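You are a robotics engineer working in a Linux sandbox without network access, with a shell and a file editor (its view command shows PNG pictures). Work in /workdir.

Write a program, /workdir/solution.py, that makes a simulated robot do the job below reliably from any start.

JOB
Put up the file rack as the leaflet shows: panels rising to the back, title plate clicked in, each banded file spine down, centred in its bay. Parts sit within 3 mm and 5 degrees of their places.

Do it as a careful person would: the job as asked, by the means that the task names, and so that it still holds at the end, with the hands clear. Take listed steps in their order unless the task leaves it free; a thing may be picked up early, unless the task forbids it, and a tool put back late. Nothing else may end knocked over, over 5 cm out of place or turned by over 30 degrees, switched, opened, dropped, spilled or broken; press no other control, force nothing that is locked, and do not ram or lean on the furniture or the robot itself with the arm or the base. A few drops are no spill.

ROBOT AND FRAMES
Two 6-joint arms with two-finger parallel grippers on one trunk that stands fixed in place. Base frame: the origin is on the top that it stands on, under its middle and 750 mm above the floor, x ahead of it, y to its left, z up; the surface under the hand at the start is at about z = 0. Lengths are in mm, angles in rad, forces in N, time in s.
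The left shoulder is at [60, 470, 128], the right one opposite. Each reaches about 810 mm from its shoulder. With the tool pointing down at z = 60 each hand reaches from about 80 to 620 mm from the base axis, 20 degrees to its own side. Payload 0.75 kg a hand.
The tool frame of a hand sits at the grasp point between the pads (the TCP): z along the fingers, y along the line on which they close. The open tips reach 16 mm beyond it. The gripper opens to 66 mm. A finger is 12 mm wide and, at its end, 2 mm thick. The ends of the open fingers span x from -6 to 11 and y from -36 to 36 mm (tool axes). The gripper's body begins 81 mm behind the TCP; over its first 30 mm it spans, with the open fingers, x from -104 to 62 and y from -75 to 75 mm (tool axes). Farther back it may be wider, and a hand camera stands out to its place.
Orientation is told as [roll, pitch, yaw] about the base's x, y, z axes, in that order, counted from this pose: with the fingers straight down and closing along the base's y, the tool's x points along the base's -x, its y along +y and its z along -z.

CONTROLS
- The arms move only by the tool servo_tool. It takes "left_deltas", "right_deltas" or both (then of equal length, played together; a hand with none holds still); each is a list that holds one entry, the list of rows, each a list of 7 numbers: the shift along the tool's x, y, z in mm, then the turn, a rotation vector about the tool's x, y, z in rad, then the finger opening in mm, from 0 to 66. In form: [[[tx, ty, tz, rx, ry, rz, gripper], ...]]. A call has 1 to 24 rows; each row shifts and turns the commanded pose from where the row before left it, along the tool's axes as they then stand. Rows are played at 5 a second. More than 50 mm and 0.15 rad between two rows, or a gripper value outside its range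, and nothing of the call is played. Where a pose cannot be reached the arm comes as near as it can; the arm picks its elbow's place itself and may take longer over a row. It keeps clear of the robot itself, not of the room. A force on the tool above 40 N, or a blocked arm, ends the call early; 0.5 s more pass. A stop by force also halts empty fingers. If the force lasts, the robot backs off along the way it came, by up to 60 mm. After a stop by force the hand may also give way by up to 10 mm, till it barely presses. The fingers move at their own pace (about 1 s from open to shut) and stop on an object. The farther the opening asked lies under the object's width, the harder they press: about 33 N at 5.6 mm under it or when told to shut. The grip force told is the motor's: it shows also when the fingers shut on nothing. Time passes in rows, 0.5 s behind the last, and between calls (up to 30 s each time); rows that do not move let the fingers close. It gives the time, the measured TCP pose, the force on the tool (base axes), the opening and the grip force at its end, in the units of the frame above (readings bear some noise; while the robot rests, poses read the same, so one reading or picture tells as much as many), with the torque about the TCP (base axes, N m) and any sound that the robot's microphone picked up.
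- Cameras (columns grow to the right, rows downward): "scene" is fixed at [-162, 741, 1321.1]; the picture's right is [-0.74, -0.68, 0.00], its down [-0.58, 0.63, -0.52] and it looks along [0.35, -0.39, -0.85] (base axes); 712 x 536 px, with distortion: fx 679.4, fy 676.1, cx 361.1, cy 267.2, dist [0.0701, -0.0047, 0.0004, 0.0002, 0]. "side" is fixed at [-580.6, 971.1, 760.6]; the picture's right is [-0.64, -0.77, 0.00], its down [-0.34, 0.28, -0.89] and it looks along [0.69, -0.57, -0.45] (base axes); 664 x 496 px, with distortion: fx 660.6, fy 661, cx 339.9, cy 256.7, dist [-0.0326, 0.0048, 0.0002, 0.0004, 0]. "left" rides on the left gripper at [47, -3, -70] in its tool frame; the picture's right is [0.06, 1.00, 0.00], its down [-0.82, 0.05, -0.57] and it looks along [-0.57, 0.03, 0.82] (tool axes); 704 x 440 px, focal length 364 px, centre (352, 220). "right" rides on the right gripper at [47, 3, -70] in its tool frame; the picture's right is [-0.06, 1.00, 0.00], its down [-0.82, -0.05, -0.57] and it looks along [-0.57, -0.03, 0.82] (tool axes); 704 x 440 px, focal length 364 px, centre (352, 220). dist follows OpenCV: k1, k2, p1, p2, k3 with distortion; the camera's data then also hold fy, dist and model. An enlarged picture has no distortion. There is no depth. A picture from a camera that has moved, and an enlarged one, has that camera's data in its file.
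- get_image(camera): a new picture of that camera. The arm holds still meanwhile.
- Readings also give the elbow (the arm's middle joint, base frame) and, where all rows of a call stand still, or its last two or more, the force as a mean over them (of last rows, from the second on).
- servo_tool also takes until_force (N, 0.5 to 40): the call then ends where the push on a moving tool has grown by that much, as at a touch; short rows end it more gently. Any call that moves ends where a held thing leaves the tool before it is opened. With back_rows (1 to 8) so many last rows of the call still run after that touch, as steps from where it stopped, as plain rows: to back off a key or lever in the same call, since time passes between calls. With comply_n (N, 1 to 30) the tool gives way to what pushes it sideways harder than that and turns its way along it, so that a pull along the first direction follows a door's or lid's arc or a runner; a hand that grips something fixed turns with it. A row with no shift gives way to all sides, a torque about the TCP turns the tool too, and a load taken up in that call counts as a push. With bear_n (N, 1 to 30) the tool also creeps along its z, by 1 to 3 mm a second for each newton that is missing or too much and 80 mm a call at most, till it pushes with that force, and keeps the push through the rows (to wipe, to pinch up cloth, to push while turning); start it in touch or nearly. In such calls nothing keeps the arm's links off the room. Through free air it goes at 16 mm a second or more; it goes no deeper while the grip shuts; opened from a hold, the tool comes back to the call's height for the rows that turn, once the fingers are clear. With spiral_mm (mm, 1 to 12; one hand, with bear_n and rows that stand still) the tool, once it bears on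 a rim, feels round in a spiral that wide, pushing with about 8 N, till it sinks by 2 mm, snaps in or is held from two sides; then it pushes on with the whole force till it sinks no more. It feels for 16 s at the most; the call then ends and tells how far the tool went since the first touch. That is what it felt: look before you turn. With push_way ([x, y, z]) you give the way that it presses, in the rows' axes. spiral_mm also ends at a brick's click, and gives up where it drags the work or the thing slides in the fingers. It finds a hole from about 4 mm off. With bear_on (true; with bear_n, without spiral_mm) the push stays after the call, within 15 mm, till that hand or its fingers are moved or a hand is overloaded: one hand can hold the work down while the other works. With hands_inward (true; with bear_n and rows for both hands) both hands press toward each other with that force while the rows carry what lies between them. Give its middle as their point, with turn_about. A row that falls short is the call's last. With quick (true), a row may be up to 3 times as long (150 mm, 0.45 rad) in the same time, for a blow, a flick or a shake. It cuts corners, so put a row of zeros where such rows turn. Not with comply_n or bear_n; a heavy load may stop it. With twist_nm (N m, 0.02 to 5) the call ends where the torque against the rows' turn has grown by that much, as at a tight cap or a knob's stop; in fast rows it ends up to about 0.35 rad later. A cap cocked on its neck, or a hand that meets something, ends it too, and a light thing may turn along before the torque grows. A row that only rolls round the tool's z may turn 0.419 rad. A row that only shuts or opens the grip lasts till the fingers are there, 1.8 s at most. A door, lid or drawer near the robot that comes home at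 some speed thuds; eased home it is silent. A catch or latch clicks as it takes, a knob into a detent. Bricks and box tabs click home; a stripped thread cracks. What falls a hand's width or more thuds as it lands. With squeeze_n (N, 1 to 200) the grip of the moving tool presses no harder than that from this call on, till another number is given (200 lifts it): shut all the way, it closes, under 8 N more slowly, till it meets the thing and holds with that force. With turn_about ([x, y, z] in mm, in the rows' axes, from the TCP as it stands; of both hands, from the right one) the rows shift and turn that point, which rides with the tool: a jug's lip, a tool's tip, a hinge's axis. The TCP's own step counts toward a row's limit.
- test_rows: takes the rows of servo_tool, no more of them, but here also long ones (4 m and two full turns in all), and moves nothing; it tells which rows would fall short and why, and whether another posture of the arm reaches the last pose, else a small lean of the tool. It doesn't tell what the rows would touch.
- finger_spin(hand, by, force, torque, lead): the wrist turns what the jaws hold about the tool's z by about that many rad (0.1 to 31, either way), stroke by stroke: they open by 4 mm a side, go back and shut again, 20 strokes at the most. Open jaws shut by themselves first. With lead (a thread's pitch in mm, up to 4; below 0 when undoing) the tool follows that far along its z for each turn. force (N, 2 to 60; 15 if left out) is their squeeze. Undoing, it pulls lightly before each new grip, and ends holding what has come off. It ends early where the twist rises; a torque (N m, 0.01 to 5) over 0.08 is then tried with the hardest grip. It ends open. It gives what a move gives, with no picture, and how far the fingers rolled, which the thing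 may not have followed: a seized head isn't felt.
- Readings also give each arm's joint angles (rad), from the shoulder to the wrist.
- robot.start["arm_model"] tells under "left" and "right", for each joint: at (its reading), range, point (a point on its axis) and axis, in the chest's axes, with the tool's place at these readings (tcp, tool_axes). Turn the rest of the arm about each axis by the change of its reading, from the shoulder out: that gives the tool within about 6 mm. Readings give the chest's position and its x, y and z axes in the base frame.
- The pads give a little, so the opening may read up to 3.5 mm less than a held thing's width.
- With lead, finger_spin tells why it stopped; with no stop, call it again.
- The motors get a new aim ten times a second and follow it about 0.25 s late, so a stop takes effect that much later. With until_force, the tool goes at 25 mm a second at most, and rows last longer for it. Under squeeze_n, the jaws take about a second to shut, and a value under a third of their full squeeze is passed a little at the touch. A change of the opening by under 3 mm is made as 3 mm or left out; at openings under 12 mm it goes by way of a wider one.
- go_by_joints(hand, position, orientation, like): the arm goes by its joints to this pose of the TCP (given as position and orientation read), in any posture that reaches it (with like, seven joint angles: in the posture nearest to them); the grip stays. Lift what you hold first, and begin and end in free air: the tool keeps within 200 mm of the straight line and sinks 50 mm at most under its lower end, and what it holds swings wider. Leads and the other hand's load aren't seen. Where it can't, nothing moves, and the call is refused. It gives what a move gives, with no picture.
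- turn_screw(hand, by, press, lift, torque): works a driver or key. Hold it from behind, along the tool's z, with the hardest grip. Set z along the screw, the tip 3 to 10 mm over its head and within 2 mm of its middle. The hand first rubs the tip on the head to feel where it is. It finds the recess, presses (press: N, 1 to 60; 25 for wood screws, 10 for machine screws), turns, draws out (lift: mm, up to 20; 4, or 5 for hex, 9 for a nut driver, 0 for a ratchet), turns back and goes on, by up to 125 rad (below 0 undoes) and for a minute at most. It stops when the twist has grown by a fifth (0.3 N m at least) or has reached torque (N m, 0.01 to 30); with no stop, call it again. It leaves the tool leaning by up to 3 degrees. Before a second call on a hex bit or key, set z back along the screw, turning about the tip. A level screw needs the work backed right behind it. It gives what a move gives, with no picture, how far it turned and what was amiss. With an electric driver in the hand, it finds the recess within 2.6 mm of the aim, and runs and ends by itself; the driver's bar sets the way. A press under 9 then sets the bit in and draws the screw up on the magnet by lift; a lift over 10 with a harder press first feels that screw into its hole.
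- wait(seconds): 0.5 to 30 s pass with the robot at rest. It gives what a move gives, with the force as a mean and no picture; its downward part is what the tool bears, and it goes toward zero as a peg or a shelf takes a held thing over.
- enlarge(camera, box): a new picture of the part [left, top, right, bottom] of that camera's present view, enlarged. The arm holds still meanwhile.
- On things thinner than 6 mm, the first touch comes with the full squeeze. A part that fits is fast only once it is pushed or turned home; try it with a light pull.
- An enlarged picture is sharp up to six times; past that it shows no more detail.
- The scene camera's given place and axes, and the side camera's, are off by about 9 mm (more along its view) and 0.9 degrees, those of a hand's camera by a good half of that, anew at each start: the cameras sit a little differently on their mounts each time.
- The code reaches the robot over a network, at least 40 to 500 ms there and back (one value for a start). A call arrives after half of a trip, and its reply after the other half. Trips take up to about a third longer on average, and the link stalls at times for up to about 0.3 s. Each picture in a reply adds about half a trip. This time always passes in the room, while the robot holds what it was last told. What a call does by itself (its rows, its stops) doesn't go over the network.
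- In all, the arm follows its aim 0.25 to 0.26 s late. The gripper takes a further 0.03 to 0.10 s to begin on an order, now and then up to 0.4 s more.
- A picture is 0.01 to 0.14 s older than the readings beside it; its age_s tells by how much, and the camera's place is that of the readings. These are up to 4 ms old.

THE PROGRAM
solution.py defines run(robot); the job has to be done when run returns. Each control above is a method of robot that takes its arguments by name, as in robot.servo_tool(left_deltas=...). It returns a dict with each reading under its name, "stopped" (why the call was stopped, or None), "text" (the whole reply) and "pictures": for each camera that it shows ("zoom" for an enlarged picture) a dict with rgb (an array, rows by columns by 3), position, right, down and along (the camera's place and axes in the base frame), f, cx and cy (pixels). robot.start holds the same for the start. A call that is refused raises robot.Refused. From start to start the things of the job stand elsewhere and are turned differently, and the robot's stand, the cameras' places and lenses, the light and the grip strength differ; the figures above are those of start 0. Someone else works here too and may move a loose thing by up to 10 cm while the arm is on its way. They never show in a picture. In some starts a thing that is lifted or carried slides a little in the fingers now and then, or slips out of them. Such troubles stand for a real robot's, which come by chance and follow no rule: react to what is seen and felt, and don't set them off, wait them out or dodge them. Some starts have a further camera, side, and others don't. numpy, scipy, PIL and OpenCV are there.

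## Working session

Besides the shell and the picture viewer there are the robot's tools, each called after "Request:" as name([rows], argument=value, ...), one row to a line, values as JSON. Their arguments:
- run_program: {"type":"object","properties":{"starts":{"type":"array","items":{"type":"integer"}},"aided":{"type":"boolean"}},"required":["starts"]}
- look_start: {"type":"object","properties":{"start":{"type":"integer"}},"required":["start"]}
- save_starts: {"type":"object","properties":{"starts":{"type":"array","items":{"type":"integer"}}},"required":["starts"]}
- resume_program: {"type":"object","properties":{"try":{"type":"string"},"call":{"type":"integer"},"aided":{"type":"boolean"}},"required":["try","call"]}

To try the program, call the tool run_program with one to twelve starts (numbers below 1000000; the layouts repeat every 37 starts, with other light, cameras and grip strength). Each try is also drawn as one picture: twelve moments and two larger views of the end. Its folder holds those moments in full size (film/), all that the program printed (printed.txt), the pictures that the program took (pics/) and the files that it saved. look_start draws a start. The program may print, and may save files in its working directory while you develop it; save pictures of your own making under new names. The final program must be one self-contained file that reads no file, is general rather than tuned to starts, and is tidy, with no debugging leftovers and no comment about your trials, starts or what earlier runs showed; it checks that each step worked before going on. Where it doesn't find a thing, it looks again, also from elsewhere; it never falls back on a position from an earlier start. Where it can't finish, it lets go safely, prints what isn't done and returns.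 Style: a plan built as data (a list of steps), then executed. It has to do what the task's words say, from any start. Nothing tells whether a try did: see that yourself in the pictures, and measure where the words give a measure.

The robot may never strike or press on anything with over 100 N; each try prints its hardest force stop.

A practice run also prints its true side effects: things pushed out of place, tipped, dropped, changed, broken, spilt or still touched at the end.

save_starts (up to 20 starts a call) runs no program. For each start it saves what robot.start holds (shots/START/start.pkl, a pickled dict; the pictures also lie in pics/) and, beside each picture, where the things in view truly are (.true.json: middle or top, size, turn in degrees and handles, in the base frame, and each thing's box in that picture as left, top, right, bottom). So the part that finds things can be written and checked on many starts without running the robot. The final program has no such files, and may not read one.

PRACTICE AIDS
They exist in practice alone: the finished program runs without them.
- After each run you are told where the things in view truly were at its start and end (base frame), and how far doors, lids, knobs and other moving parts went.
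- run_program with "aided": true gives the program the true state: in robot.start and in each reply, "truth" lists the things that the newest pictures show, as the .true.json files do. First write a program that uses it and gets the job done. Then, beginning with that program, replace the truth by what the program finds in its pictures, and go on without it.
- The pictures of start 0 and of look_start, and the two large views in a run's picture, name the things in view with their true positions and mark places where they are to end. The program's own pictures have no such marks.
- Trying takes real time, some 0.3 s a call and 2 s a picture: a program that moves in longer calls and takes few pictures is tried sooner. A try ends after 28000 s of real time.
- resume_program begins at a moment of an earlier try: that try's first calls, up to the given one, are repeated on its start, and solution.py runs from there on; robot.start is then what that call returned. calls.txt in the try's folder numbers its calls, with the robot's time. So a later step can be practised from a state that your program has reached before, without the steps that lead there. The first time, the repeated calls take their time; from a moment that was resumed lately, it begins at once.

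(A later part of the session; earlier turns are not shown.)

```bash
cd /workdir; cat src/e_calib.py src/f_desk.py src/g_survey.py
```

```text
# ---------------------------------------------------------------- calibration

FINGER_LINES = [((8, 33, 16), (-0.3, 33, 16)), ((-2.5, 33.2, 13.2), (-20, 37.7, -40)),
                ((3, 35.4, -6.6), (8.8, 38.1, -35)), ((0.1, 35.4, -7.3), (-10.7, 38.05, -40)),
                ((8.6, 36.3, 14), (16.7, 52.5, -25))]
FINGER_EDGES = np.vstack([edge(np.multiply(a, (1, s, 1)), np.multiply(b, (1, s, 1)), (1, s, 0), 0, dist(a, b) / 14)
                          for s in (-1, 1) for a, b in FINGER_LINES])
OFFSET_SPREADS = np.array([1.5, 0.7, 0.7, 3, 2, 3]) * DEG


def fit_mount(view):
    """How the camera sits on its hand, from the edges of the open fingers: the share that fits, the pose."""
    view = copy(view)
    view.free = np.ones_like(view.free)
    told, sights, results = view.arm.told_mount, [(view, FINGER_EDGES)], []
    tool = view.pose @ inv(told)
    found = search(sights, lambda rows: tool @ np.array([shift(*-row) for row in rows]),
                   (14, 12, 18), (2, 2, 2), 20)
    for row in distinct(*found, 1.5, 4)[0]:
        rough = shift(*row) @ told
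        x, shares = fit(sights, lambda x: [inv(rough @ to_pose(x))], spreads(3, 0.4), (4, 3, 2, 1.5, 1))
        results.append((shares[0], to_vector(inv(told) @ rough @ to_pose(x))))
    return max(results, key=lambda result: result[0])


def calibrate_mount(arm, views):
    good = list(islice((x for share, x in map(fit_mount, views) if share > 0.92), 3))
    if not good:
        raise Trouble(f"the {arm.side} camera does not make out its fingers")
    arm.mount = arm.told_mount @ to_pose(np.median(good, axis=0))


def sight_base(view, base, near, span):
    """The base in one picture, whatever the camera's errors: the share that fits, its pose there, its edges."""
    place, results = on_desk(near), []
    clear = base.clear_edges(apply(inv(near), view.pose[:3, 3]))
    found, _ = search([(view, clear)], place, (span, span, 12 * DEG), (8, 8, 4 * DEG))
    for pitch in (0, -40, 40, -80, 80):
        rough = place(found[:1])[0] @ shift(pitch, 0, BASE_TOP)
        edges = clear[view.sees(apply(rough @ shift(z=-BASE_TOP), clear[:, :3]), [])]
        if len(edges) > 0.45 * len(clear):
            def seen(x):
                return [inv(view.pose) @ rough @ to_pose(x) @ shift(z=-BASE_TOP)]
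            x, shares = fit([(view, edges)], seen, spreads(15, 4), (8, 6, 4, 3, 2, 1.5))
            results.append((shares[0], seen(x)[0], edges))
    return max(results, key=lambda result: result[0], default=(0, None, None))


def calibrate_joints(sightings):
    """Find the joints' reading errors from sightings (view, base in the view, edges). Gives the base's pose."""
    mounts = {view.arm: view.arm.mount for view, _, _ in sightings}
    rough = sightings[0][0].pose @ sightings[0][1]
    scale = np.r_[100, 100, 1, np.tile(np.r_[OFFSET_SPREADS, spreads(0.6, 0.15)], len(mounts))]

    def base_pose(x):
        return flat_pose(*(x[:3] + [rough[0, 3], rough[1, 3], yaw_of(rough)]))

    def poses(x):
        for (arm, mount), part in zip(mounts.items(), x[3:].reshape(-1, 12)):
            arm.offset, arm.mount = part[:6], mount @ to_pose(part[6:])
        return [inv(view.pose) @ base_pose(x) for view, _, _ in sightings]

    def errors(x):
        return np.concatenate([x] + [(view.project(apply(a, edges[::15, :3])) - view.project(apply(b, edges[::15, :3]))).ravel()
                                     for a, (view, b, edges) in zip(poses(x * scale), sightings)])

    x = least_squares(errors, np.zeros(len(scale)), loss="soft_l1").x * scale
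    x, shares = fit([(view, edges) for view, _, edges in sightings], poses, scale, (4, 3, 2, 1.5, 1.5), x)
    poses(x)
    return base_pose(x), shares


# ---------------------------------------------------------------- looking and travelling

EYE_OFFSETS = np.array(sorted(product(range(-120, 121, 30), range(-240, 241, 30), range(-60, 151, 30)), key=norm))


class Desk:
    """What is known of the desk, and the ways in which the arms look at it and travel over it."""

    def __init__(self, robot):
        self.robot = robot
        self.left, self.right = Arm(robot, "left"), Arm(robot, "right")
        self.base = make_base()
        self.things = [self.base]
        self.fixed = [(np.eye(4), solid) for solid in MAST + [box((-200, 900), (-900, 900), (-50, 0))]]
        self.fixed += [(shift(*arm.shoulder), PEDESTAL) for arm in (self.left, self.right)]
        self.unknown = [(np.eye(4), box((140, 900), (-900, 900), (0, 245)))]

    def other(self, arm):
        return self.right if arm is self.left else self.left

    def solids(self, *but):
        return [(thing.pose, solid) for thing in self.things if thing.pose is not None and thing not in but
                for solid in thing.solids]

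    def room(self, arm, path, enough=30.0, but=()):
        """The free space round an arm and its load, at each step of a path."""
        upper, fore, *hand = arm.solids(path)
        load = [(hand[0][0] @ arm.in_hand, solid) for solid in arm.load.solids] if arm.load else []
        others = self.solids(arm.load, *but) + self.unknown + self.fixed + self.other(arm).solids()
        least = clearances([fore, *hand, *load], others, enough)
        return np.minimum(least, clearances(load, [upper, fore], enough)) if load else least

    def plan(self, arm, poses, freedom, seed):
        """Bend a way through the poses until it is within reach and has room; its ends stay. None if it fails."""
        about = arm.in_hand @ shift(z=arm.load.height / 2) if arm.load else np.eye(4)
        counts, back = step_counts(poses, 30), inv(about)
        ends = self.room(arm, [arm.ik(poses[0]), arm.ik(poses[-1])])
        steps = np.arange(sum(counts) + 1)
        wanted = np.minimum(np.minimum(ends[0] + 5 * steps, ends[1] + 5 * steps[::-1]), 30)

        def bent(x):
            return [poses[0], *(T @ about @ to_pose(v * freedom) @ back for T, v in zip(poses[1:], x.reshape(-1, 6))),
                    poses[-1]]

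        def faults(x):
            path = arm.route(bent(x), counts, about)
            return np.r_[x, np.maximum(wanted - self.room(arm, path), 0) / 4,
                         np.maximum([0.2, 0.1, 0.25, 0.2, 0.1, 0.2] - arm.slack(path), 0).ravel() * 25,
                         np.maximum(abs(np.diff(path, axis=0)) - 0.25, 0).ravel() * 10]

        x = np.random.default_rng(seed).normal(0, min(seed, 0.8), 6 * (len(poses) - 2))
        if faults(x).max() > 0.5:
            x = least_squares(faults, x, ftol=0.02, max_nfev=25).x
        path = arm.route(bent(x), [3 * count for count in counts], about)
        roomy = (self.room(arm, path) > np.minimum(np.repeat(wanted, 3)[1:-1] - 6, 14)).all()
        return path if roomy and arm.slack(path[3:]).min() > 0 and abs(np.diff(path, axis=0)).max() < 0.4 else None

    def travel(self, arm, goal, ways=(), pace=40.0):
        """Take the hand to a pose by the first way that works: given ones, direct ones, or by its rest pose."""
        start, rest = arm.pose, self.rest_pose(arm)
        freedom = np.array([50, 50, 50, 10 * DEG, 2 * DEG, 15 * DEG]) if arm.load else spreads(50, 15)
        thirds = [blend(start, goal, s) for s in (1 / 3, 2 / 3)]
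        ways = [*ways, thirds, [shift(z=80) @ blend(start, goal, s) for s in (0, 0.5, 1)],
                [shift(z=50) @ blend(start, rest, 0.3), rest, shift(z=50) @ blend(goal, rest, 0.3)]]
        for seed, vias in product(range(4), ways):
            path = self.plan(arm, [start, *vias, goal], freedom, seed)
            if path is not None:
                return arm.follow(path, pace)
        raise Trouble(f"the {arm.side} arm finds no free way to {np.round(goal[:3, 3])}")

    def rest_pose(self, arm):
        return tool_pose((260, 0.9 * arm.shoulder[1], 340), 0, -10 * DEG)

    def rest(self, arm):
        self.travel(arm, self.rest_pose(arm))
        if not arm.load and arm.opening < 66:
            arm.grip(66)

    def vantage(self, arm, eye, target, yaw):
        """A pose with room and within reach that looks at the target from as near to `eye` as may be."""
        target, solids = np.array(target, float), self.fixed + self.other(arm).solids()
        for offset, more in product(EYE_OFFSETS, (0, 20, -20)):
            T = arm.gaze(eye + offset, target, yaw + more * DEG)
            if (arm.reaches(T, 0.12) and self.room(arm, [arm.ik(T)])[0] >= 25 and not any(
                    solid.hides(apply(inv(pose), [target]), apply(inv(pose), eye + offset)) for pose, solid in solids)):
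                return T
        raise Trouble(f"the {arm.side} camera has no view of {np.round(target)}")

    def turn_to(self, arm, eye, target, yaw=0.0):
        goal = self.vantage(arm, eye, target, yaw)
        if arm.miss(goal) > 15:
            self.travel(arm, goal)

    def look(self, arm, eye, target, yaw=0.0):
        self.turn_to(arm, eye, target, yaw)
        return self.shoot(arm)

    def shoot(self, arm, points=None):
        """A picture from a hand's camera; with points, an enlarged one that takes them in."""
        others = self.other(arm).solids()
        if points is None:
            return View(self.robot.get_image(camera=arm.side)["pictures"][arm.side], arm, others)
        whole = self.robot.start["pictures"][arm.side]
        size = np.array(whole["rgb"].shape[1::-1])
        seen = apply(inv(arm.pose @ arm.mount), points)
        uv = np.clip(whole["f"] * seen[:, :2] / np.maximum(seen[:, 2:], 1) + size / 2, 0, size)
        half = size / 2 * np.clip(((np.ptp(uv, axis=0) + 24) / size).max(), 1 / 5, 1)
        middle = np.clip((uv.min(0) + uv.max(0)) / 2, half, size - half)
        frame = [int(round(v)) for v in (*(middle - half), *(middle + half))]
        return View(self.robot.enlarge(camera=arm.side, box=frame)["pictures"]["zoom"], arm, others)

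    def visible(self, view, thing):
        """The thing's edge samples that the view should show, but for those that touch another thing."""
        edges = thing.clear_edges(apply(inv(thing.pose), view.pose[:3, 3]))
        points = apply(thing.pose, edges[:, :3])
        apart = [solid.distance(apply(inv(pose), points)) > 2.5 for pose, solid in self.solids(thing)]
        return edges[np.all([view.sees(points, self.solids()), *apart], axis=0)]

    def riders(self, support):
        return [thing for thing in self.things if thing.support is support]

    def locate(self, views, thing, place, spans, steps):
        """Move a thing, with all that rests on it, to the best of the poses `place(rows)`. Gives the score."""
        sights = [(view, np.vstack([self.visible(view, thing)] + [moved(rider.local, self.visible(view, rider))
                                                                  for rider in self.riders(thing)])) for view in views]
        sights = [sight for sight in sights if len(sight[1]) >= 8]
        if not sights:
            return 0.0
        found, score = search(sights, place, spans, steps)
        thing.pose = place(found[:1])[0]
        return score[0]

    def follow_up(self, views, part, spans):
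        """Move an upright part to the best of the poses into which it may have strayed."""
        self.locate(views, part, astray(part.pose, part.height), spans, (4, 4, 4, 4, 2 * DEG))

    def measure(self, views, freedoms, reaches=(6, 4, 3, 2, 1.5)):
        """Refine the poses of the cameras and of things, each as far as its freedom allows.

        Gives the share of each thing's edges that fits.
        """
        things, stands = list(freedoms), sorted({tuple(view.angles.round(3)) for view in views})
        pairs = [(view, thing, edges) for view in views for thing in things
                 if len(edges := self.visible(view, thing)) >= 8]
        if not pairs:
            return dict.fromkeys(things, 0.0)
        cameras = {view: (view.pose, len(things) + stands.index(tuple(view.angles.round(3)))) for view in views}

        def placed(thing, x):
            pivot = shift(z=0 if thing.support is self.base else thing.height)
            pose = placed(thing.support, x) @ thing.local if thing.support in things else thing.pose
            return pose @ pivot @ to_pose(x.reshape(-1, 6)[things.index(thing)]) @ inv(pivot)

        def poses(x):
            return [inv(cameras[view][0] @ to_pose(x.reshape(-1, 6)[cameras[view][1]])) @ placed(thing, x)
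                    for view, thing, _ in pairs]

        scale = np.concatenate([*freedoms.values(), *[spreads(1.2, 0.3)] * len(stands)]) + 1e-6
        x, shares = fit([(view, edges) for view, _, edges in pairs], poses, scale, reaches)
        result = {}
        for thing, pose in [(thing, placed(thing, x)) for thing in things]:
            counts = np.array([len(edges) * (one is thing) for _, one, edges in pairs])
            result[thing] = shares @ counts / max(counts.sum(), 30)
            thing.pose = pose
        for arm in (self.left, self.right):
            if arm.load in things:
                arm.in_hand = inv(arm.pose) @ arm.load.pose
        for view, (_, k) in cameras.items():
            view.error = view.error @ to_pose(x.reshape(-1, 6)[k])
        return result


# ---------------------------------------------------------------- finding the things

# From the back of the rack to its front, as the leaflet shows.
HEIGHTS = (170, 150, 130, 110, 90)
COLOURS = {"yellow": (0.53, 0.44, 0.03), "purple": (0.29, 0.2, 0.51), "orange": (0.67, 0.31, 0.02),
           "blue": (0.06, 0.32, 0.62)}

# Places of the camera, counted from the base, and its yaw in degrees, for calibrating each arm.
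STANDS = {"left": [((-110, 60, 390), 0), ((-130, -30, 380), 35), ((-60, 90, 390), 70), ((-190, 60, 380), -50),
                   ((-10, 170, 380), -90), ((-160, 130, 440), -20), ((-40, 30, 430), 20), ((-220, 0, 350), 0)],
          "right": [((-190, -120, 380), -10), ((-130, -150, 390), 40), ((-20, -170, 390), 100), ((-220, -60, 380), 60),
                    ((-60, -130, 390), 20), ((-240, -90, 350), 15), ((-170, -60, 440), 35), ((-110, -90, 370), 70)]}

# For a part in the holder or the stand: the camera's place (on either side) and aim, counted from
# the middle of the part's top, and how far the part may have strayed (see `astray`).
GLANCES = {"panel": ((-155, 80, 230), (-20, 0, -40), (40, 12, 0, 16, 16 * DEG)),
           "title": ((-75, 65, 230), (0, 0, 0), (20, 0, 12, 0, 0)),
           "file": ((-330, 110, 150), (-130, 0, -70), (64, 0, 8, 8, 0))}

# How far a thing may be from where it is thought to be, along and about its own axes.
ON_DESK = np.array([5, 5, 0, 0, 0, 1.5 * DEG])
IN_SLOT = np.array([3, 5, 1, 1.5 * DEG, 0.3 * DEG, 1 * DEG])
IN_HAND = np.array([3, 2, 3, 0.6 * DEG, 1.5 * DEG, 0.8 * DEG])
SETTLED = np.array([0.5, 0.4, 0.2, 0.6 * DEG, 0.1 * DEG, 0.2 * DEG])


class Survey(Desk):
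    """The parts of the rack, their places on the base, and the search for them."""

    def __init__(self, robot):
        super().__init__(robot)
        self.panels, self.title = [make_panel(height) for height in HEIGHTS], make_title()
        self.files = [make_file(*colour) for colour in COLOURS.items()]
        self.stand, self.holder, self.first_place = make_stand(), make_holder(), None
        self.things += [*self.panels, self.title, *self.files, self.stand, self.holder]
        for part in [*self.panels, self.title, *self.files]:
            part.support = part.source = self.stand if part.kind == "file" else self.holder
        for panel, x in zip(self.panels, SLOTS):
            panel.home = flat_pose(x, 0, -90 * DEG) @ shift(z=BASE_TOP - 20)
        self.title.home = flat_pose(TITLE_SLOT, 0, -90 * DEG) @ shift(z=BASE_TOP - 12)
        self.title.local = self.title.stored = flat_pose(-95, 0, -90 * DEG) @ shift(z=8)
        for file, x in zip(self.files, SLOTS):
            file.home = flat_pose(x - 20, 0, 90 * DEG) @ shift(z=BASE_TOP)

    def spot_base(self, attempt):
        """Roughly where the base stands, from a sweep of the left camera."""
        for y in (200, 80, -40, 320):
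            near = flat_pose(320, y + 40 * attempt, 0)
            view = self.look(self.left, apply(near, (-110 - 30 * attempt, 40, 390)), near[:3, 3])
            share, seen, _ = sight_base(view, self.base, near, 88)
            if share > 0.82:
                return flat_pose(*(view.pose @ seen)[:2, 3], 0)
        raise Trouble("the base is not to be seen")

    def get_bearings(self, attempt):
        """Find the base, and from pictures of it the errors of both arms and their cameras."""
        self.rest(self.right)
        near, sightings = self.spot_base(attempt), []
        for arm in (self.left, self.right):
            views, good = [], []
            for eye, yaw in STANDS[arm.side]:
                views.append(self.look(arm, apply(near, eye), apply(near, (0, 0, BASE_TOP)), yaw * DEG))
                share, seen, edges = sight_base(views[-1], self.base, near, 72)
                if share > 0.87 - 0.03 * attempt:
                    good.append((views[-1], seen, edges))
                if len(good) == 5:
                    break
            if len(good) < 3:
                raise Trouble(f"the {arm.side} camera does not make out the base")
            calibrate_mount(arm, views)
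            sightings += good
            self.rest(arm)
        self.base.pose, shares = calibrate_joints(sightings)
        self.first_place = self.base.pose
        print('  cal', shares, self.left.offset / DEG, self.right.offset / DEG)  # DEV
        NOTE('cal', self, self.base, {}, [])  # DEV
        if np.sort(shares)[1] < 0.7:
            raise Trouble("the pictures of the base do not agree")

    def find_files(self, attempt):
        """Find the row of files to the right of the base, and tell them apart by their colours."""
        arm, stand, files, centre = self.right, self.stand, self.files, self.base.pose @ shift(60, -320)
        stand.pose, slots = None, [shift(0, y, 8) for y in (-81, -27, 27, 81)]
        views = [self.look(arm, apply(centre, (-270, y + 30 * attempt, 440)), apply(centre, (-50, y, 220)))
                 for y in (-120, 0, 120)]
        tops = [moved(slot, edge((-172, y, 235), (172, y, 235), (0, y, 0), 0, 12)) for slot in slots for y in (-9, 9)]
        place = on_desk(centre)
        found, _ = search([(view, np.vstack(tops)) for view in views], place, (200, 90, 33 * DEG), (8, 30, 3 * DEG))
        row = place(found[:1])[0]
        views += [self.look(arm, apply(row, (-330, y, 390)), apply(row, (-130, 0, 170)), yaw_of(row))
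                  for y in (110, -110)]
        stand.pose = row
        for file, slot in zip(files, slots):
            file.local = slot
        self.locate(views, stand, on_desk(row), (8, 48, 2 * DEG), (4, 8, 1 * DEG))
        shares = self.measure(views, {stand: ON_DESK, **dict.fromkeys(files, IN_SLOT / 2)})
        seen = [(file.local, self.colour(views, file)) for file in files]
        errors, seen = min((([dist(file.colour, colour) for file, (_, colour) in zip(files, order)], order)
                            for order in permutations(seen)), key=lambda choice: norm(choice[0]))
        print('  files', np.array(errors), np.array(list(shares.values())))  # DEV
        if max(errors) > 0.3 or min(shares[file] for file in files) < 0.5:
            stand.pose = None
            raise Trouble("the files in the stand are not to be made out")
        for file, (slot, _) in zip(files, seen):
            file.local = file.stored = slot
        for file in files: NOTE('found', self, file, {}, views if file is files[0] else [])  # DEV

    def colour(self, views, file):
        """The shares of red, green and blue on the upper part of a file's covers, where they are richest."""
        points = apply(file.pose, corners(np.r_[-160:-60:10, 60:110:10], (-9.5, 9.5), (170, 190, 210, 225)))
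        pixels = np.vstack([view.rgb[view.index(view.project(apply(inv(view.pose), points)))]
                            [view.sees(points, self.solids())] for view in views
                            if abs(apply(inv(file.pose), view.pose[:3, 3])[1]) > 45] + [np.ones(3)]) + 3.0
        shares = pixels / pixels.sum(1, keepdims=True)
        richness = np.ptp(shares, axis=1)
        return np.median(shares[richness >= np.median(richness)], axis=0)

    def find_panels(self, attempt):
        """Find the holder to the left of the base, and tell the panels in it apart by their heights."""
        arm, holder, panels = self.left, self.holder, self.panels
        holder.pose, centre = None, flat_pose(315, self.base.pose[1, 3] + 325, 0)
        views = [self.look(arm, apply(centre, (-125, y + 25 * attempt, 390)), apply(centre, (5, y / 2, 95)))
                 for y in (-120, -40, 40, 120)]
        slots = [shift(30, y, 5) for y in (-88, -44, 0, 44, 88)]
        ends = [moved(slot, edge((-75, y, 25), (-75, y, 65), (0, y, 0), 0, 8)) for slot in slots for y in (-3, 3)]
        place = on_desk(centre)
        found, _ = search([(view, np.vstack([holder.edges, *ends])) for view in views], place,
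                          (132, 108, 21 * DEG), (6, 12, 3 * DEG))
        holder.pose, scores, poses = place(found[:1])[0], {}, {}
        for panel, (k, slot) in product(panels, enumerate(slots)):
            top, place = panel.edges[panel.edges[:, 2] > panel.height - 40], astray(holder.pose @ slot, panel.height)
            found, score = search([(view, top) for view in views], place, (0, 0, 0, 14, 0), np.ones(5))
            scores[panel, k], poses[panel, k] = score[0], place(found[:1])[0]
        order = max(permutations(range(5)), key=lambda order: sum(map(scores.get, zip(panels, order))))
        for panel, k in zip(panels, order):
            panel.pose = poses[panel, k]
        shares = self.measure(views, {holder: ON_DESK, **dict.fromkeys(panels, IN_SLOT / 2)})
        print('  panels', order, np.array(list(shares.values())))  # DEV
        for part in panels: NOTE('found', self, part, {}, views if part is panels[0] else [])  # DEV
        if min(shares.values()) < 0.6:
            raise Trouble("the panels in the holder are not to be made out")
        for panel in panels:
            panel.stored = panel.local

    def find_part(self, part, attempt):
        """Find one part near its place in the holder or the stand, looking from either side."""
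        arm, yaw = self.right if part.kind == "file" else self.left, yaw_of(part.source.pose)
        (x, y, z), aim, spans = GLANCES[part.kind]
        part.support, part.local = part.source, part.stored
        top = shift(*apply(part.pose, (0, 0, part.height))) @ turn("z", yaw)
        views = [self.look(arm, apply(top, (x, side * (y - 10 * attempt), z + 25 * attempt)), apply(top, aim), yaw)
                 for side in (-1, 1)]
        self.follow_up(views, part, spans)
        shares = self.measure(views, {part: IN_SLOT})
        NOTE('found', self, part, shares, views)  # DEV
        if shares[part] < 0.75 - 0.03 * attempt or (part.colour and dist(part.colour, self.colour(views, part)) > 0.2):
            raise Trouble(f"the {part.name} is not to be seen in the {part.source.name}")

    def find_source(self, part, attempt):
        """Find a part again whose holder or stand has been moved."""
        arm, source, before = self.right if part.kind == "file" else self.left, part.source, part.source.pose
        part.support, part.local = source, part.stored
        eye, aim = ((-300, 0, 440), (-60, 0, 200)) if part.kind == "file" else ((-125, 0, 390), (5, 0, 70))
        views = [self.look(arm, apply(before, eye) + [0, y, 20 * attempt], apply(before, aim)) for y in (-90, 90)]
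        self.locate(views, source, on_desk(before), (112, 112, 20 * DEG), (8, 8, 4 * DEG))
        self.measure(views, {source: ON_DESK})
        try:
            self.find_part(part, attempt)
        except Trouble:
            source.pose = before
            raise

    def fence(self, _):
        """From now on, keep out of just those parts of the desk that have not been looked at."""
        back = self.base.pose[0, 3] + 135
        self.unknown = [(self.stand.pose, box((-200, 400), (-600, -125), (0, 140))),
                        (self.holder.pose, box((-125, 400), (140, 500), (0, 90))),
                        (np.eye(4), box((back, 900), (self.stand.pose[1, 3] + 200, 900), (0, 270)))]
```

```bash
cd /workdir; cat src/h_job.py
```

```text
# ---------------------------------------------------------------- the job

# Where the right camera watches from: its place, then its aims with their yaws in degrees, counted from the base.
POSTS = {"panel": ((-210, -130, 340), [((30, 0, 60), 20)]), "title": ((-240, -150, 220), [((-104, 0, 35), 45)]),
         "lean": ((40, -190, 380), [((40, 0, 90), 90)]),
         "file": ((-250, -110, 330), [((-50, -110, 95), 0), ((-30, 110, 85), 40)])}
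STANDING = np.array([4, 4, 0.1, 0.4 * DEG, 0.02 * DEG, 1 * DEG])
PANEL_GRIPS = ((0, -10), (0, -20), (-20, -20), (-35, -20), (-35, -30))
LEAN = 2.6 * DEG
WIGGLE = (1, 2, 3, 4, 2, 0, -1, -2, -3, -4, -2, 0)


class Job(Survey):
    """The steps of putting up the rack. The left hand sets the parts in while the right one watches."""

    # ---- measuring

    def fault(self, part):
        """How far the middle of a part is from its place: shift and turn in the axes of that place."""
        middle = shift(z=part.height / 2)
        return to_vector(inv(self.base.pose @ part.home @ middle) @ part.pose @ middle)

    def foot(self, part):
        """Where the left end of a plate's foot is, counted from its place."""
        end = np.array([-min(part.length / 2, 60), 0, 0])
        return apply(inv(self.base.pose @ part.home) @ part.pose, end) - end

    def sits(self, plate):
        fault = self.fault(plate)
        return abs(fault[[0, 2]]).max() < 3.5 and abs(fault[1]) < 5 and norm(fault[3:]) < 4.5 * DEG

    def seat(self, part):
        """Take it that a part rests in its place on the base, as nearly where it was seen as it can."""
        fault = self.fault(part)
        lean = shift(z=10) @ turn("x", LEAN * np.clip(np.round(fault[3] / LEAN), -1, 1)) @ shift(z=-10)
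        foot = (inv(self.base.pose @ part.home) @ part.pose)[:2, 3]
        part.support = self.base
        part.local = part.home @ (flat_pose(*foot, fault[5]) if part.kind == "file" else lean)

    def measure_rack(self, views, freedoms):
        """Measure the base with all that has been put on it, and these further things."""
        riders = [part for part in self.riders(self.base) if part not in freedoms]
        settled = [part.local for part in riders]
        shares = self.measure(views, {self.base: ON_DESK, **dict.fromkeys(riders, SETTLED), **freedoms})
        for part, local in zip(riders, settled):
            part.local = local
        return shares

    def take_post(self, kind):
        """Bring the right camera to where it sees a part go in, and see where the base stands now."""
        eye, [(target, yaw), *_] = POSTS[kind]
        for _ in range(3):
            before = self.base.pose
            view = self.look(self.right, apply(before, eye), apply(before, target), yaw * DEG)
            shares = self.measure_rack([view], {})
            NOTE('post', self, self.base, shares, [view] if shares[self.base] < 0.75 else [])  # DEV
            if shares[self.base] > 0.75:
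                return
            self.locate([view], self.base, on_desk(before), (112, 112, 32 * DEG), (8, 8, 4 * DEG))
            shares = self.measure_rack([view], {})
            NOTE('POST', self, self.base, shares, [view])  # DEV
            if shares[self.base] < 0.5:
                self.base.pose, eye = before, np.add(eye, (-20, 40, 50))
            elif way_length(before, self.base.pose) < 15:
                return
        raise Trouble("the base is not to be seen")

    def views_of(self, part):
        """Close pictures from the right camera's post: of the base, and of a plate or each lower corner of a file."""
        if part.kind != "file":
            return [self.shoot(self.right, thing.corners) for thing in (part, self.base)]
        (eye, aims), views = POSTS["file"], []
        for target, yaw in sorted(aims, key=lambda aim: abs(yaw_of(self.right.pose @ DOWN) - aim[1] * DEG)):
            self.turn_to(self.right, apply(self.base.pose, eye), apply(self.base.pose, target), yaw * DEG)
            end = apply(part.pose, corners(np.sign(target[1]) * np.array([70, 200]), [0], (-30, 150)))
            views += [self.shoot(self.right, points) for points in (end, self.base.corners)]
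        return views

    def watch(self, part, spans, freedom):
        """Measure a part that is at or over its place against the base. Gives how far off it was thought to be."""
        views = self.views_of(part)
        self.measure(views, {self.base: ON_DESK})
        before = part.pose
        self.follow_up(views, part, spans)
        shares = self.measure_rack(views, {part: freedom})
        NOTE('watch', self, part, shares, views)  # DEV
        if shares[part] < 0.75 or shares[self.base] < 0.7:
            part.pose = before
            raise Trouble(f"the {part.name} or the base is not where it should be")
        return way_length(before, part.pose)

    def watch_load(self):
        """Measure how the left hand's load sits in the fingers, where it may have slid."""
        arm, part = self.left, self.left.load
        arm.take(part, centred(arm.in_hand))
        try:
            return self.watch(part, (24, 24, 4, 0, 16 * DEG), IN_HAND)
        finally:
            arm.in_hand = inv(arm.pose) @ part.pose

    def check_plate(self, plate):
        """See that a plate sits in its slot. Gives what is left of its fault."""
        plate.support, plate.local = self.base, plate.home
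        self.watch(plate, (0, 0, 0, plate.height / 20, 0), SETTLED + [1.5, 0, 3, 0, 1 * DEG, 0])
        if not self.sits(plate):
            raise Trouble(f"the {plate.name} does not sit in its slot")
        fault = self.fault(plate)
        self.seat(plate)
        return fault

    # ---- looking again

    def seek_at_home(self, part, _):
        part.support = part.local = None
        self.take_post(part.kind)
        part.pose = self.base.pose @ part.home @ shift(z=0 if part.kind == "file" else 8)
        self.watch(part, (32, 0, 8, 0, 0) if part.kind == "file" else (16, 12, 0, part.height / 15, 12 * DEG), IN_HAND)
        part.rest_on(self.base)

    def seek_on_desk(self, file, attempt):
        file.support, file.local = None, self.spot()
        views = [self.look(self.left, apply(file.pose, (x, y + 20 * attempt, 430)), apply(file.pose, (0, 0, 200)),
                           -90 * DEG) for x, y in ((260, -60), (200, -160))]
        self.locate(views, file, on_desk(file.pose), (120, 120, 30 * DEG), (6, 12, 3 * DEG))
        shares = self.measure(views, {file: STANDING})
        NOTE('desk', self, file, shares, views)  # DEV
        if shares[file] < 0.7:
            raise Trouble(f"the {file.name} does not stand before the rack")

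    def seek(self, part, attempt):
        """Look for a part that no hand holds at each place where it may stand, the nearest one first."""
        places = {self.seek_at_home: self.base.pose @ part.home, self.find_part: part.source.pose @ part.stored}
        if part.kind == "file":
            places[self.seek_on_desk] = self.spot()
        last, support = part.pose, part.support
        self.rest(self.left)
        for look in [*sorted(places, key=lambda look: dist(places[look][:2, 3], last[:2, 3])), self.find_source]:
            with suppress(Trouble):
                return look(part, attempt - 1)
        part.support = support
        part.pose = last
        raise Trouble(f"the {part.name} is not to be found")

    # ---- handling

    def reach_for(self, arm, part, grip, opening):
        """Put the open fingers round a part, with the tool at `grip` in the part's frame."""
        arm.grip(opening)
        self.travel(arm, part.pose @ shift(z=45) @ grip)
        if part.support is not self.base:
            view = self.shoot(arm)
            self.locate([view], part, on_desk(part.pose), (12, 0, 3 * DEG), (2, 2, 1 * DEG))
            row = [file for file in self.riders(self.stand) if len(self.visible(view, file)) > 40]
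            shares = self.measure([view], dict.fromkeys([part, *row], IN_SLOT * [1, 1, 1, 0.3, 1, 1]))
            NOTE('hover %s' % np.array(list(shares.values())), self, part, shares, [view])  # DEV
            if shares[part] < 0.7 or (part.support is self.stand and min(shares.values()) < 0.3):
                raise Trouble(f"the {part.name} is not where it was")
        arm.go(part.pose @ shift(z=27) @ grip, pace=15, within=1.2)
        arm.go(part.pose @ grip, pace=15, within=1.2)

    def grasp(self, arm, part, grip, opening):
        self.reach_for(arm, part, grip, opening)
        arm.grip(0)
        if not -2.5 < arm.gap - part.thickness < 1.5:
            self.release(arm, opening)
            raise Trouble(f"the {part.name} is not between the fingers")
        part.rest_on(None)
        arm.take(part, centred(inv(arm.pose) @ part.pose))

    def holding(self, arm, pose):
        """The tool pose at which the arm's load has this pose."""
        return pose @ inv(arm.in_hand)

    def lift(self, arm, height, pace):
        arm.go(shift(z=height) @ arm.pose, pace=pace)

    def release(self, arm, *openings):
        arm.take(None, None)
        for opening in openings:
            arm.grip(opening)
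        arm.go(shift(z=50) @ arm.pose, pace=15)

    def over_home(self, part, height, along=0.0, tilt=0.0, aside=0.0):
        """The left tool's pose with the part over its place, tilted about the left end of its foot."""
        end = shift(-min(part.length / 2, 60))
        return self.holding(self.left, self.base.pose @ part.home @ shift(along, aside, height)
                            @ end @ turn("y", -tilt * DEG) @ inv(end))

    def enter_slot(self, plate):
        """Put one corner of the held plate's foot into its slot, then the rest of the foot."""
        arm, rim = self.left, BASE_TOP - plate.home[2, 3]
        for _ in range(3):
            for height in (28, 16, 16):
                arm.go(self.over_home(plate, rim + height, 4, 4), pace=12)
                if self.watch_load() < 8:
                    break
            arm.go(self.over_home(plate, rim + 3, 4, 4), pace=10, within=0.6)
            c0 = self.foot(plate)  # DEV
            arm.go(self.over_home(plate, rim - 5, 4, 4), pace=8, free=False)
            c1 = self.foot(plate)  # DEV
            if self.foot(plate)[2] > rim - 2.5:
                arm.feel([self.over_home(plate, rim - 5, 4, 4, aside) for aside in WIGGLE])
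            print('    enter', c0, c1, self.foot(plate))  # DEV
            if self.foot(plate)[2] < rim - 2.5:
                arm.go(*(self.over_home(plate, rim - depth, along, tilt)
                         for depth, along, tilt in ((5, -2.5, 4), (6, -2.5, 2), (9, -1, 0))), pace=5, free=False)
                return
        raise Trouble(f"the {plate.name} does not find its slot")

    def press_home(self, tool_at):
        """Press ever harder, the left tool going to `tool_at(depth)`, until a click is heard."""
        for depth in range(4, 25, 4):
            if not self.left.clicked:
                self.left.go(tool_at(depth), pace=8, free=False)
                print('    press', depth, self.left.pose[2, 3].round(1), self.left.force)  # DEV
        self.left.go(self.left.pose, free=False)

    # ---- the base

    def base_goal(self):
        """Where the base is to stand: as it was found, or as far left of that as its files need at the stand."""
        ends = apply(inv(self.stand.pose) @ self.first_place, [(x, -180, 0) for x in (-50, 90)])
        return shift(y=np.clip(132 - ends[:, 1].min(), 0, 42)) @ self.first_place

    def base_grip(self, way):
        """A free arm that reaches the bar between the base's middle slots all the way, and its grip."""
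        for pitch, (arm, side) in product((0, -20, -35), ((self.left, 1), (self.right, -1))):
            grip = tool_pose((0, 20 * side, BASE_TOP + 9), -90 * DEG * side, pitch * DEG)
            if not arm.load and all(arm.reaches(shift(*part * way, 35) @ self.base.pose @ grip, 0.15)
                                    for part in (0, 1)):
                return arm, grip
        return None, None

    def make_room(self, attempt):
        """Slide the base to where it is to stand, if it is not there and can still be held by its middle."""
        if attempt:
            self.take_post("panel")
        way, slack = (self.base_goal() - self.base.pose)[:2, 3], (8, 12, 20, np.inf)[attempt]
        arm, grip = self.base_grip(way)
        if (way[1] < slack and norm(way) < slack + 15) or len(self.riders(self.base)) > 1 or not arm:
            return
        self.rest(self.other(arm))
        arm.grip(38)
        self.travel(arm, shift(z=35) @ self.base.pose @ grip)
        view = self.shoot(arm)
        shares = self.measure_rack([view], {})
        NOTE('room', self, self.base, shares, [view])  # DEV
        if shares[self.base] < 0.7:
            self.rest(arm)
            raise Trouble("the base is not where it was")
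        goal = self.base.pose @ grip
        arm.go(shift(z=11) @ goal, pace=10, within=0.7)
        arm.go(shift(z=-2) @ goal, pace=6, free=False)
        print('    room', way, (arm.pose - goal)[:3, 3])  # DEV
        if (arm.pose - goal)[2, 3] > 3:
            arm.feel([shift(x, 0, -2) @ goal for x in WIGGLE])
        arm.grip(0)
        start, held = arm.pose, 28 < arm.gap < 36
        if held:
            arm.go(shift(*way) @ start, pace=10, free=False)
            arm.go(shift(*2 * way - (arm.pose - start)[:2, 3]) @ start, pace=10, free=False)
            print('    room', arm.gap, (arm.pose - start)[:3, 3])  # DEV
            self.base.pose = shift(*(arm.pose - start)[:2, 3]) @ self.base.pose
            arm.go(arm.pose, free=False)
        self.release(arm, 38)
        self.rest(arm)
        self.take_post("panel")
        if not held or dist(self.base_goal()[:2, 3], self.base.pose[:2, 3]) > 12:
            raise Trouble("the base has not come along")

    # ---- the plates

    def plate_grip(self, plate):
        """The grip nearest to the middle of a plate's top with which the left arm reaches well to its place."""
        if plate is self.title:
            return tool_pose((0, 0, plate.height + 3))
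        grips = [tool_pose((x, 0, plate.height - 7), 0, pitch * DEG) for x, pitch in PANEL_GRIPS]
        over = self.base.pose @ plate.home @ shift(20, 0, 60)
        return next((grip for grip in grips if self.left.reaches(over @ grip, 0.25)), grips[-1])

    def put_plate(self, plate, attempt):
        """Take a panel or the title plate from where it stands and set it into its slot."""
        arm = self.left
        if attempt and not arm.load:
            self.seek(plate, attempt)
            if self.sits(plate):
                return self.check_plate(plate)
        if not arm.load:
            in_holder = plate.support is self.holder
            self.grasp(arm, plate, self.plate_grip(plate), 24 if plate is self.title else 34)
            self.lift(arm, 25, 10)
            if in_holder and plate is not self.title:
                self.lift(arm, 140, 30)
        if attempt:
            self.make_room(attempt)
        self.take_post(plate.kind)
        hover = self.over_home(plate, 55)
        if arm.miss(hover) > 60:
            self.travel(arm, hover, [[shift(-30, 100, 110) @ hover, shift(-10, 30, 60) @ hover]] * (plate.height > 50))
        self.enter_slot(plate)
        if plate is self.title:
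            arm.clicked = False
            self.press_home(lambda depth: self.over_home(plate, -depth))
            self.release(arm, 16)
        else:
            arm.go(self.over_home(plate, -3), pace=8, free=False)
            print('    in', self.foot(plate))  # DEV
            self.release(arm, 10, 24)
        self.check_plate(plate)

    def click_title(self, _):
        """If the title plate has not clicked in yet, press it home with the shut fingertips."""
        arm, title = self.left, self.title
        if arm.clicked:
            return
        self.take_post("title")
        self.check_plate(title)
        top = tool_pose(apply(title.pose, (0, 0, title.height + 16)), yaw_of(self.base.pose) - 45 * DEG)
        arm.grip(0)
        self.travel(arm, shift(z=25) @ top)
        arm.go(shift(z=3) @ top, pace=10, within=0.6)
        self.press_home(lambda depth: shift(z=-depth) @ top)
        self.release(arm)
        if self.check_plate(title)[2] > 1.2 and not arm.clicked:
            raise Trouble("the title plate does not click in")

    def straighten(self, _):
        """Stand up again those panels that lean so far in their slots that their middles are out of place."""
        arm = self.left
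        self.travel(arm, self.base.pose @ tool_pose((-20, 200, 300), -90 * DEG, -20 * DEG))
        self.take_post("lean")
        for panel in self.panels[:2]:
            for _ in range(6):
                if abs(self.check_plate(panel)[1]) < 1.8:
                    break
                panel.local = panel.home
                self.reach_for(arm, panel, shift(z=5) @ self.plate_grip(panel), 26)
                arm.grip(0)
                self.release(arm, 10, 22)
                self.travel(arm, self.base.pose @ tool_pose((20, 200, 300), -90 * DEG, -20 * DEG))

    # ---- the files

    def spot(self):
        """The free place on the desk, before the rack, where a file changes hands."""
        x = np.clip(self.base.corners[:, 0].min() - 45, 80, 112)
        return flat_pose(x, self.base.pose[1, 3] / 2 + 20, 90 * DEG)

    def fetch_file(self, file, attempt):
        """With the right hand, stand a file on the free desk before the rack, turned as it will go in."""
        arm, spot = self.right, self.spot()
        self.rest(self.left)
        if attempt and not arm.load:
            self.seek(file, attempt)
            if file.support is not self.stand:
                return self.rest(arm)
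        if not arm.load:
            self.grasp(arm, file, tool_pose((0, 0, file.height - 6), 0, -35 * DEG), 33)
            lifted = [self.holding(arm, file.pose @ shift(x, 0, z)) for x, z in ((-5, 15), (-40, 60))]
            arm.go(lifted[0], pace=10)
            arm.go(lifted[1], pace=20)
        start = self.stand.pose @ file.stored
        y, between = apply(start, (-200, 0, 0))[1], (apply(start, (-200, 0, 0))[1] + spot[1, 3]) / 2
        high = [start @ shift(-70, 0, 170), start @ shift(-100, 0, 275),
                flat_pose(200, y, yaw_of(start) / 2 + 45 * DEG) @ shift(z=280),
                flat_pose(115, between, 90 * DEG) @ shift(z=200)]
        low = [start @ shift(-170, 0, 65), flat_pose(70, y - 30, 30 * DEG) @ shift(z=70),
               flat_pose(95, between, 65 * DEG) @ shift(z=70)]
        ways = [high, low] if way_length(file.pose, start) < 150 else []
        self.travel(arm, self.holding(arm, spot @ shift(z=30)),
                    [[self.holding(arm, pose) for pose in way] for way in ways], 30)
        arm.go(self.holding(arm, spot @ shift(z=10)), pace=12, within=1.5)
        arm.go(self.holding(arm, spot @ shift(z=-6)), pace=8, free=False)
        print('    stand', fv(to_vector(inv(spot) @ file.pose)))  # DEV
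        file.pose = flat_pose(*file.pose[:2, 3], yaw_of(file.pose))
        self.release(arm, 60)
        self.rest(arm)

    def put_file(self, file, attempt):
        """With the left hand, take a file from the desk and stand it in the middle of its bay."""
        arm = self.left
        if attempt and not arm.load:
            self.seek(file, attempt)
        if not arm.load:
            opening = 27 if file.support is self.base else 60
            self.grasp(arm, file, tool_pose((0, 0, file.height - 6), np.pi, -35 * DEG), opening)
            self.lift(arm, 20, 10)
        height = max(panel.height for panel in self.panels if abs(panel.home[0, 3] - file.home[0, 3]) < 30)
        if abs(self.fault(file)[1]) > 12 or self.fault(file)[2] > height - 30:
            along = min(range(0, 300, 20), key=lambda along: not arm.reaches(self.over_home(file, height, along), 0.1))
            hover = self.over_home(file, height, along)
            self.travel(arm, hover, [[shift(0, along, height + 30) @ arm.pose, shift(-80, 0, 20) @ hover]], 30)
            self.take_post("file")
            arm.go(self.over_home(file, height - 10, along), pace=10, within=1.5)
            arm.go(self.over_home(file, height - 60, along), self.over_home(file, 40, 20), pace=18)
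        else:
            self.take_post("file")
        if self.watch_load() > 8:
            arm.go(self.over_home(file, 20), pace=12)
            self.watch_load()
        for _ in range(4):
            arm.go(self.over_home(file, 5), pace=8, within=0.6)
            arm.go(self.over_home(file, -4), pace=6, free=False)
            print('    down', fv(self.fault(file)))  # DEV
            if self.off_centre(file) < 1.1:
                break
        self.release(arm, 27)
        if self.off_centre(file) > 1.8 + 0.4 * attempt:
            raise Trouble(f"the {file.name} does not stand in the middle of its bay")

    def off_centre(self, file):
        """Measure how far a file that stands in its bay is from the middle of it."""
        self.seat(file)
        self.watch(file, (8, 0, 4, 0, 0), STANDING)
        self.seat(file)
        return dist(file.local[:2, 3], file.home[:2, 3])

    # ---- ending, and getting out of trouble

    def clear_hands(self, _):
        self.rest(self.left)
        self.rest(self.right)

    def recover(self):
        """See what each hand still holds, and draw it up a little if it is close to something."""
        for arm in (self.left, self.right):
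            with suppress(Trouble):
                arm.grip(arm.opening)
            if arm.load and abs(arm.gap - arm.load.thickness) > 3:
                arm.take(None, None)
            with suppress(Trouble):
                if not arm.load and arm.opening < 12:
                    arm.grip(min(arm.gap + 12, 66))
                if self.room(arm, [arm.angles + arm.offset])[0] < 15:
                    arm.go(shift(z=40) @ arm.pose, pace=15, free=False)
            if arm.load:
                arm.load.rest_on(None)

    def give_up(self):
        """Put down what the hands hold, where it came from if there is a way there, and clear them."""
        for arm in (self.left, self.right):
            if part := arm.load:
                with suppress(Trouble):
                    place = (self.spot() if arm is self.left and part.kind == "file"
                             else part.source.pose @ part.stored)
                    self.travel(arm, self.holding(arm, shift(z=55) @ place), pace=20)
                with suppress(Trouble):
                    arm.go(shift(z=-part.pose[2, 3]) @ arm.pose, pace=6, free=False, until_force=12)
                with suppress(Trouble):
                    self.release(arm, part.thickness + 12)
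            with suppress(Trouble):
                self.rest(arm)


def make_plan(job):
    """The steps in the leaflet's order: what is to be done, and the action that takes the attempt's number."""
    plan = [("find the base", job.get_bearings), ("find the files", job.find_files),
            ("find the panels", job.find_panels), ("find the title plate", partial(job.find_part, job.title)),
            ("mark off the rest of the desk", job.fence)]
    for plate in [*job.panels, job.title]:
        plan += [("make room for the files", job.make_room)] * (plate in job.panels[:2])
        plan += [(f"put in the {plate.name}", partial(job.put_plate, plate))]
    plan += [("click the title plate in", job.click_title), ("straighten the panels", job.straighten)]
    for file in job.files:
        plan += [(f"fetch the {file.name}", partial(job.fetch_file, file)),
                 (f"put in the {file.name}", partial(job.put_file, file))]
    return plan + [("clear the hands", job.clear_hands)]


def carry_out(job, name, action, attempts=4):
    for attempt in range(attempts):
        if STEP(job, name, attempt): continue  # DEV
        try:
            action(attempt)
            return True
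        except Trouble as trouble:
            print(f"Could not {name}: {trouble}.")
            job.recover()
    return False


def run(robot):
    robot = Rec(robot)  # DEV
    job = Job(robot)
    plan = make_plan(job)
    plan = RESUMED(job, plan)  # DEV
    for k, (name, action) in enumerate(plan):
        if not carry_out(job, name, action):
            job.give_up()
            print("Not done:", "; ".join(name for name, _ in plan[k:]))
            return
    print("The rack is put up.")
```

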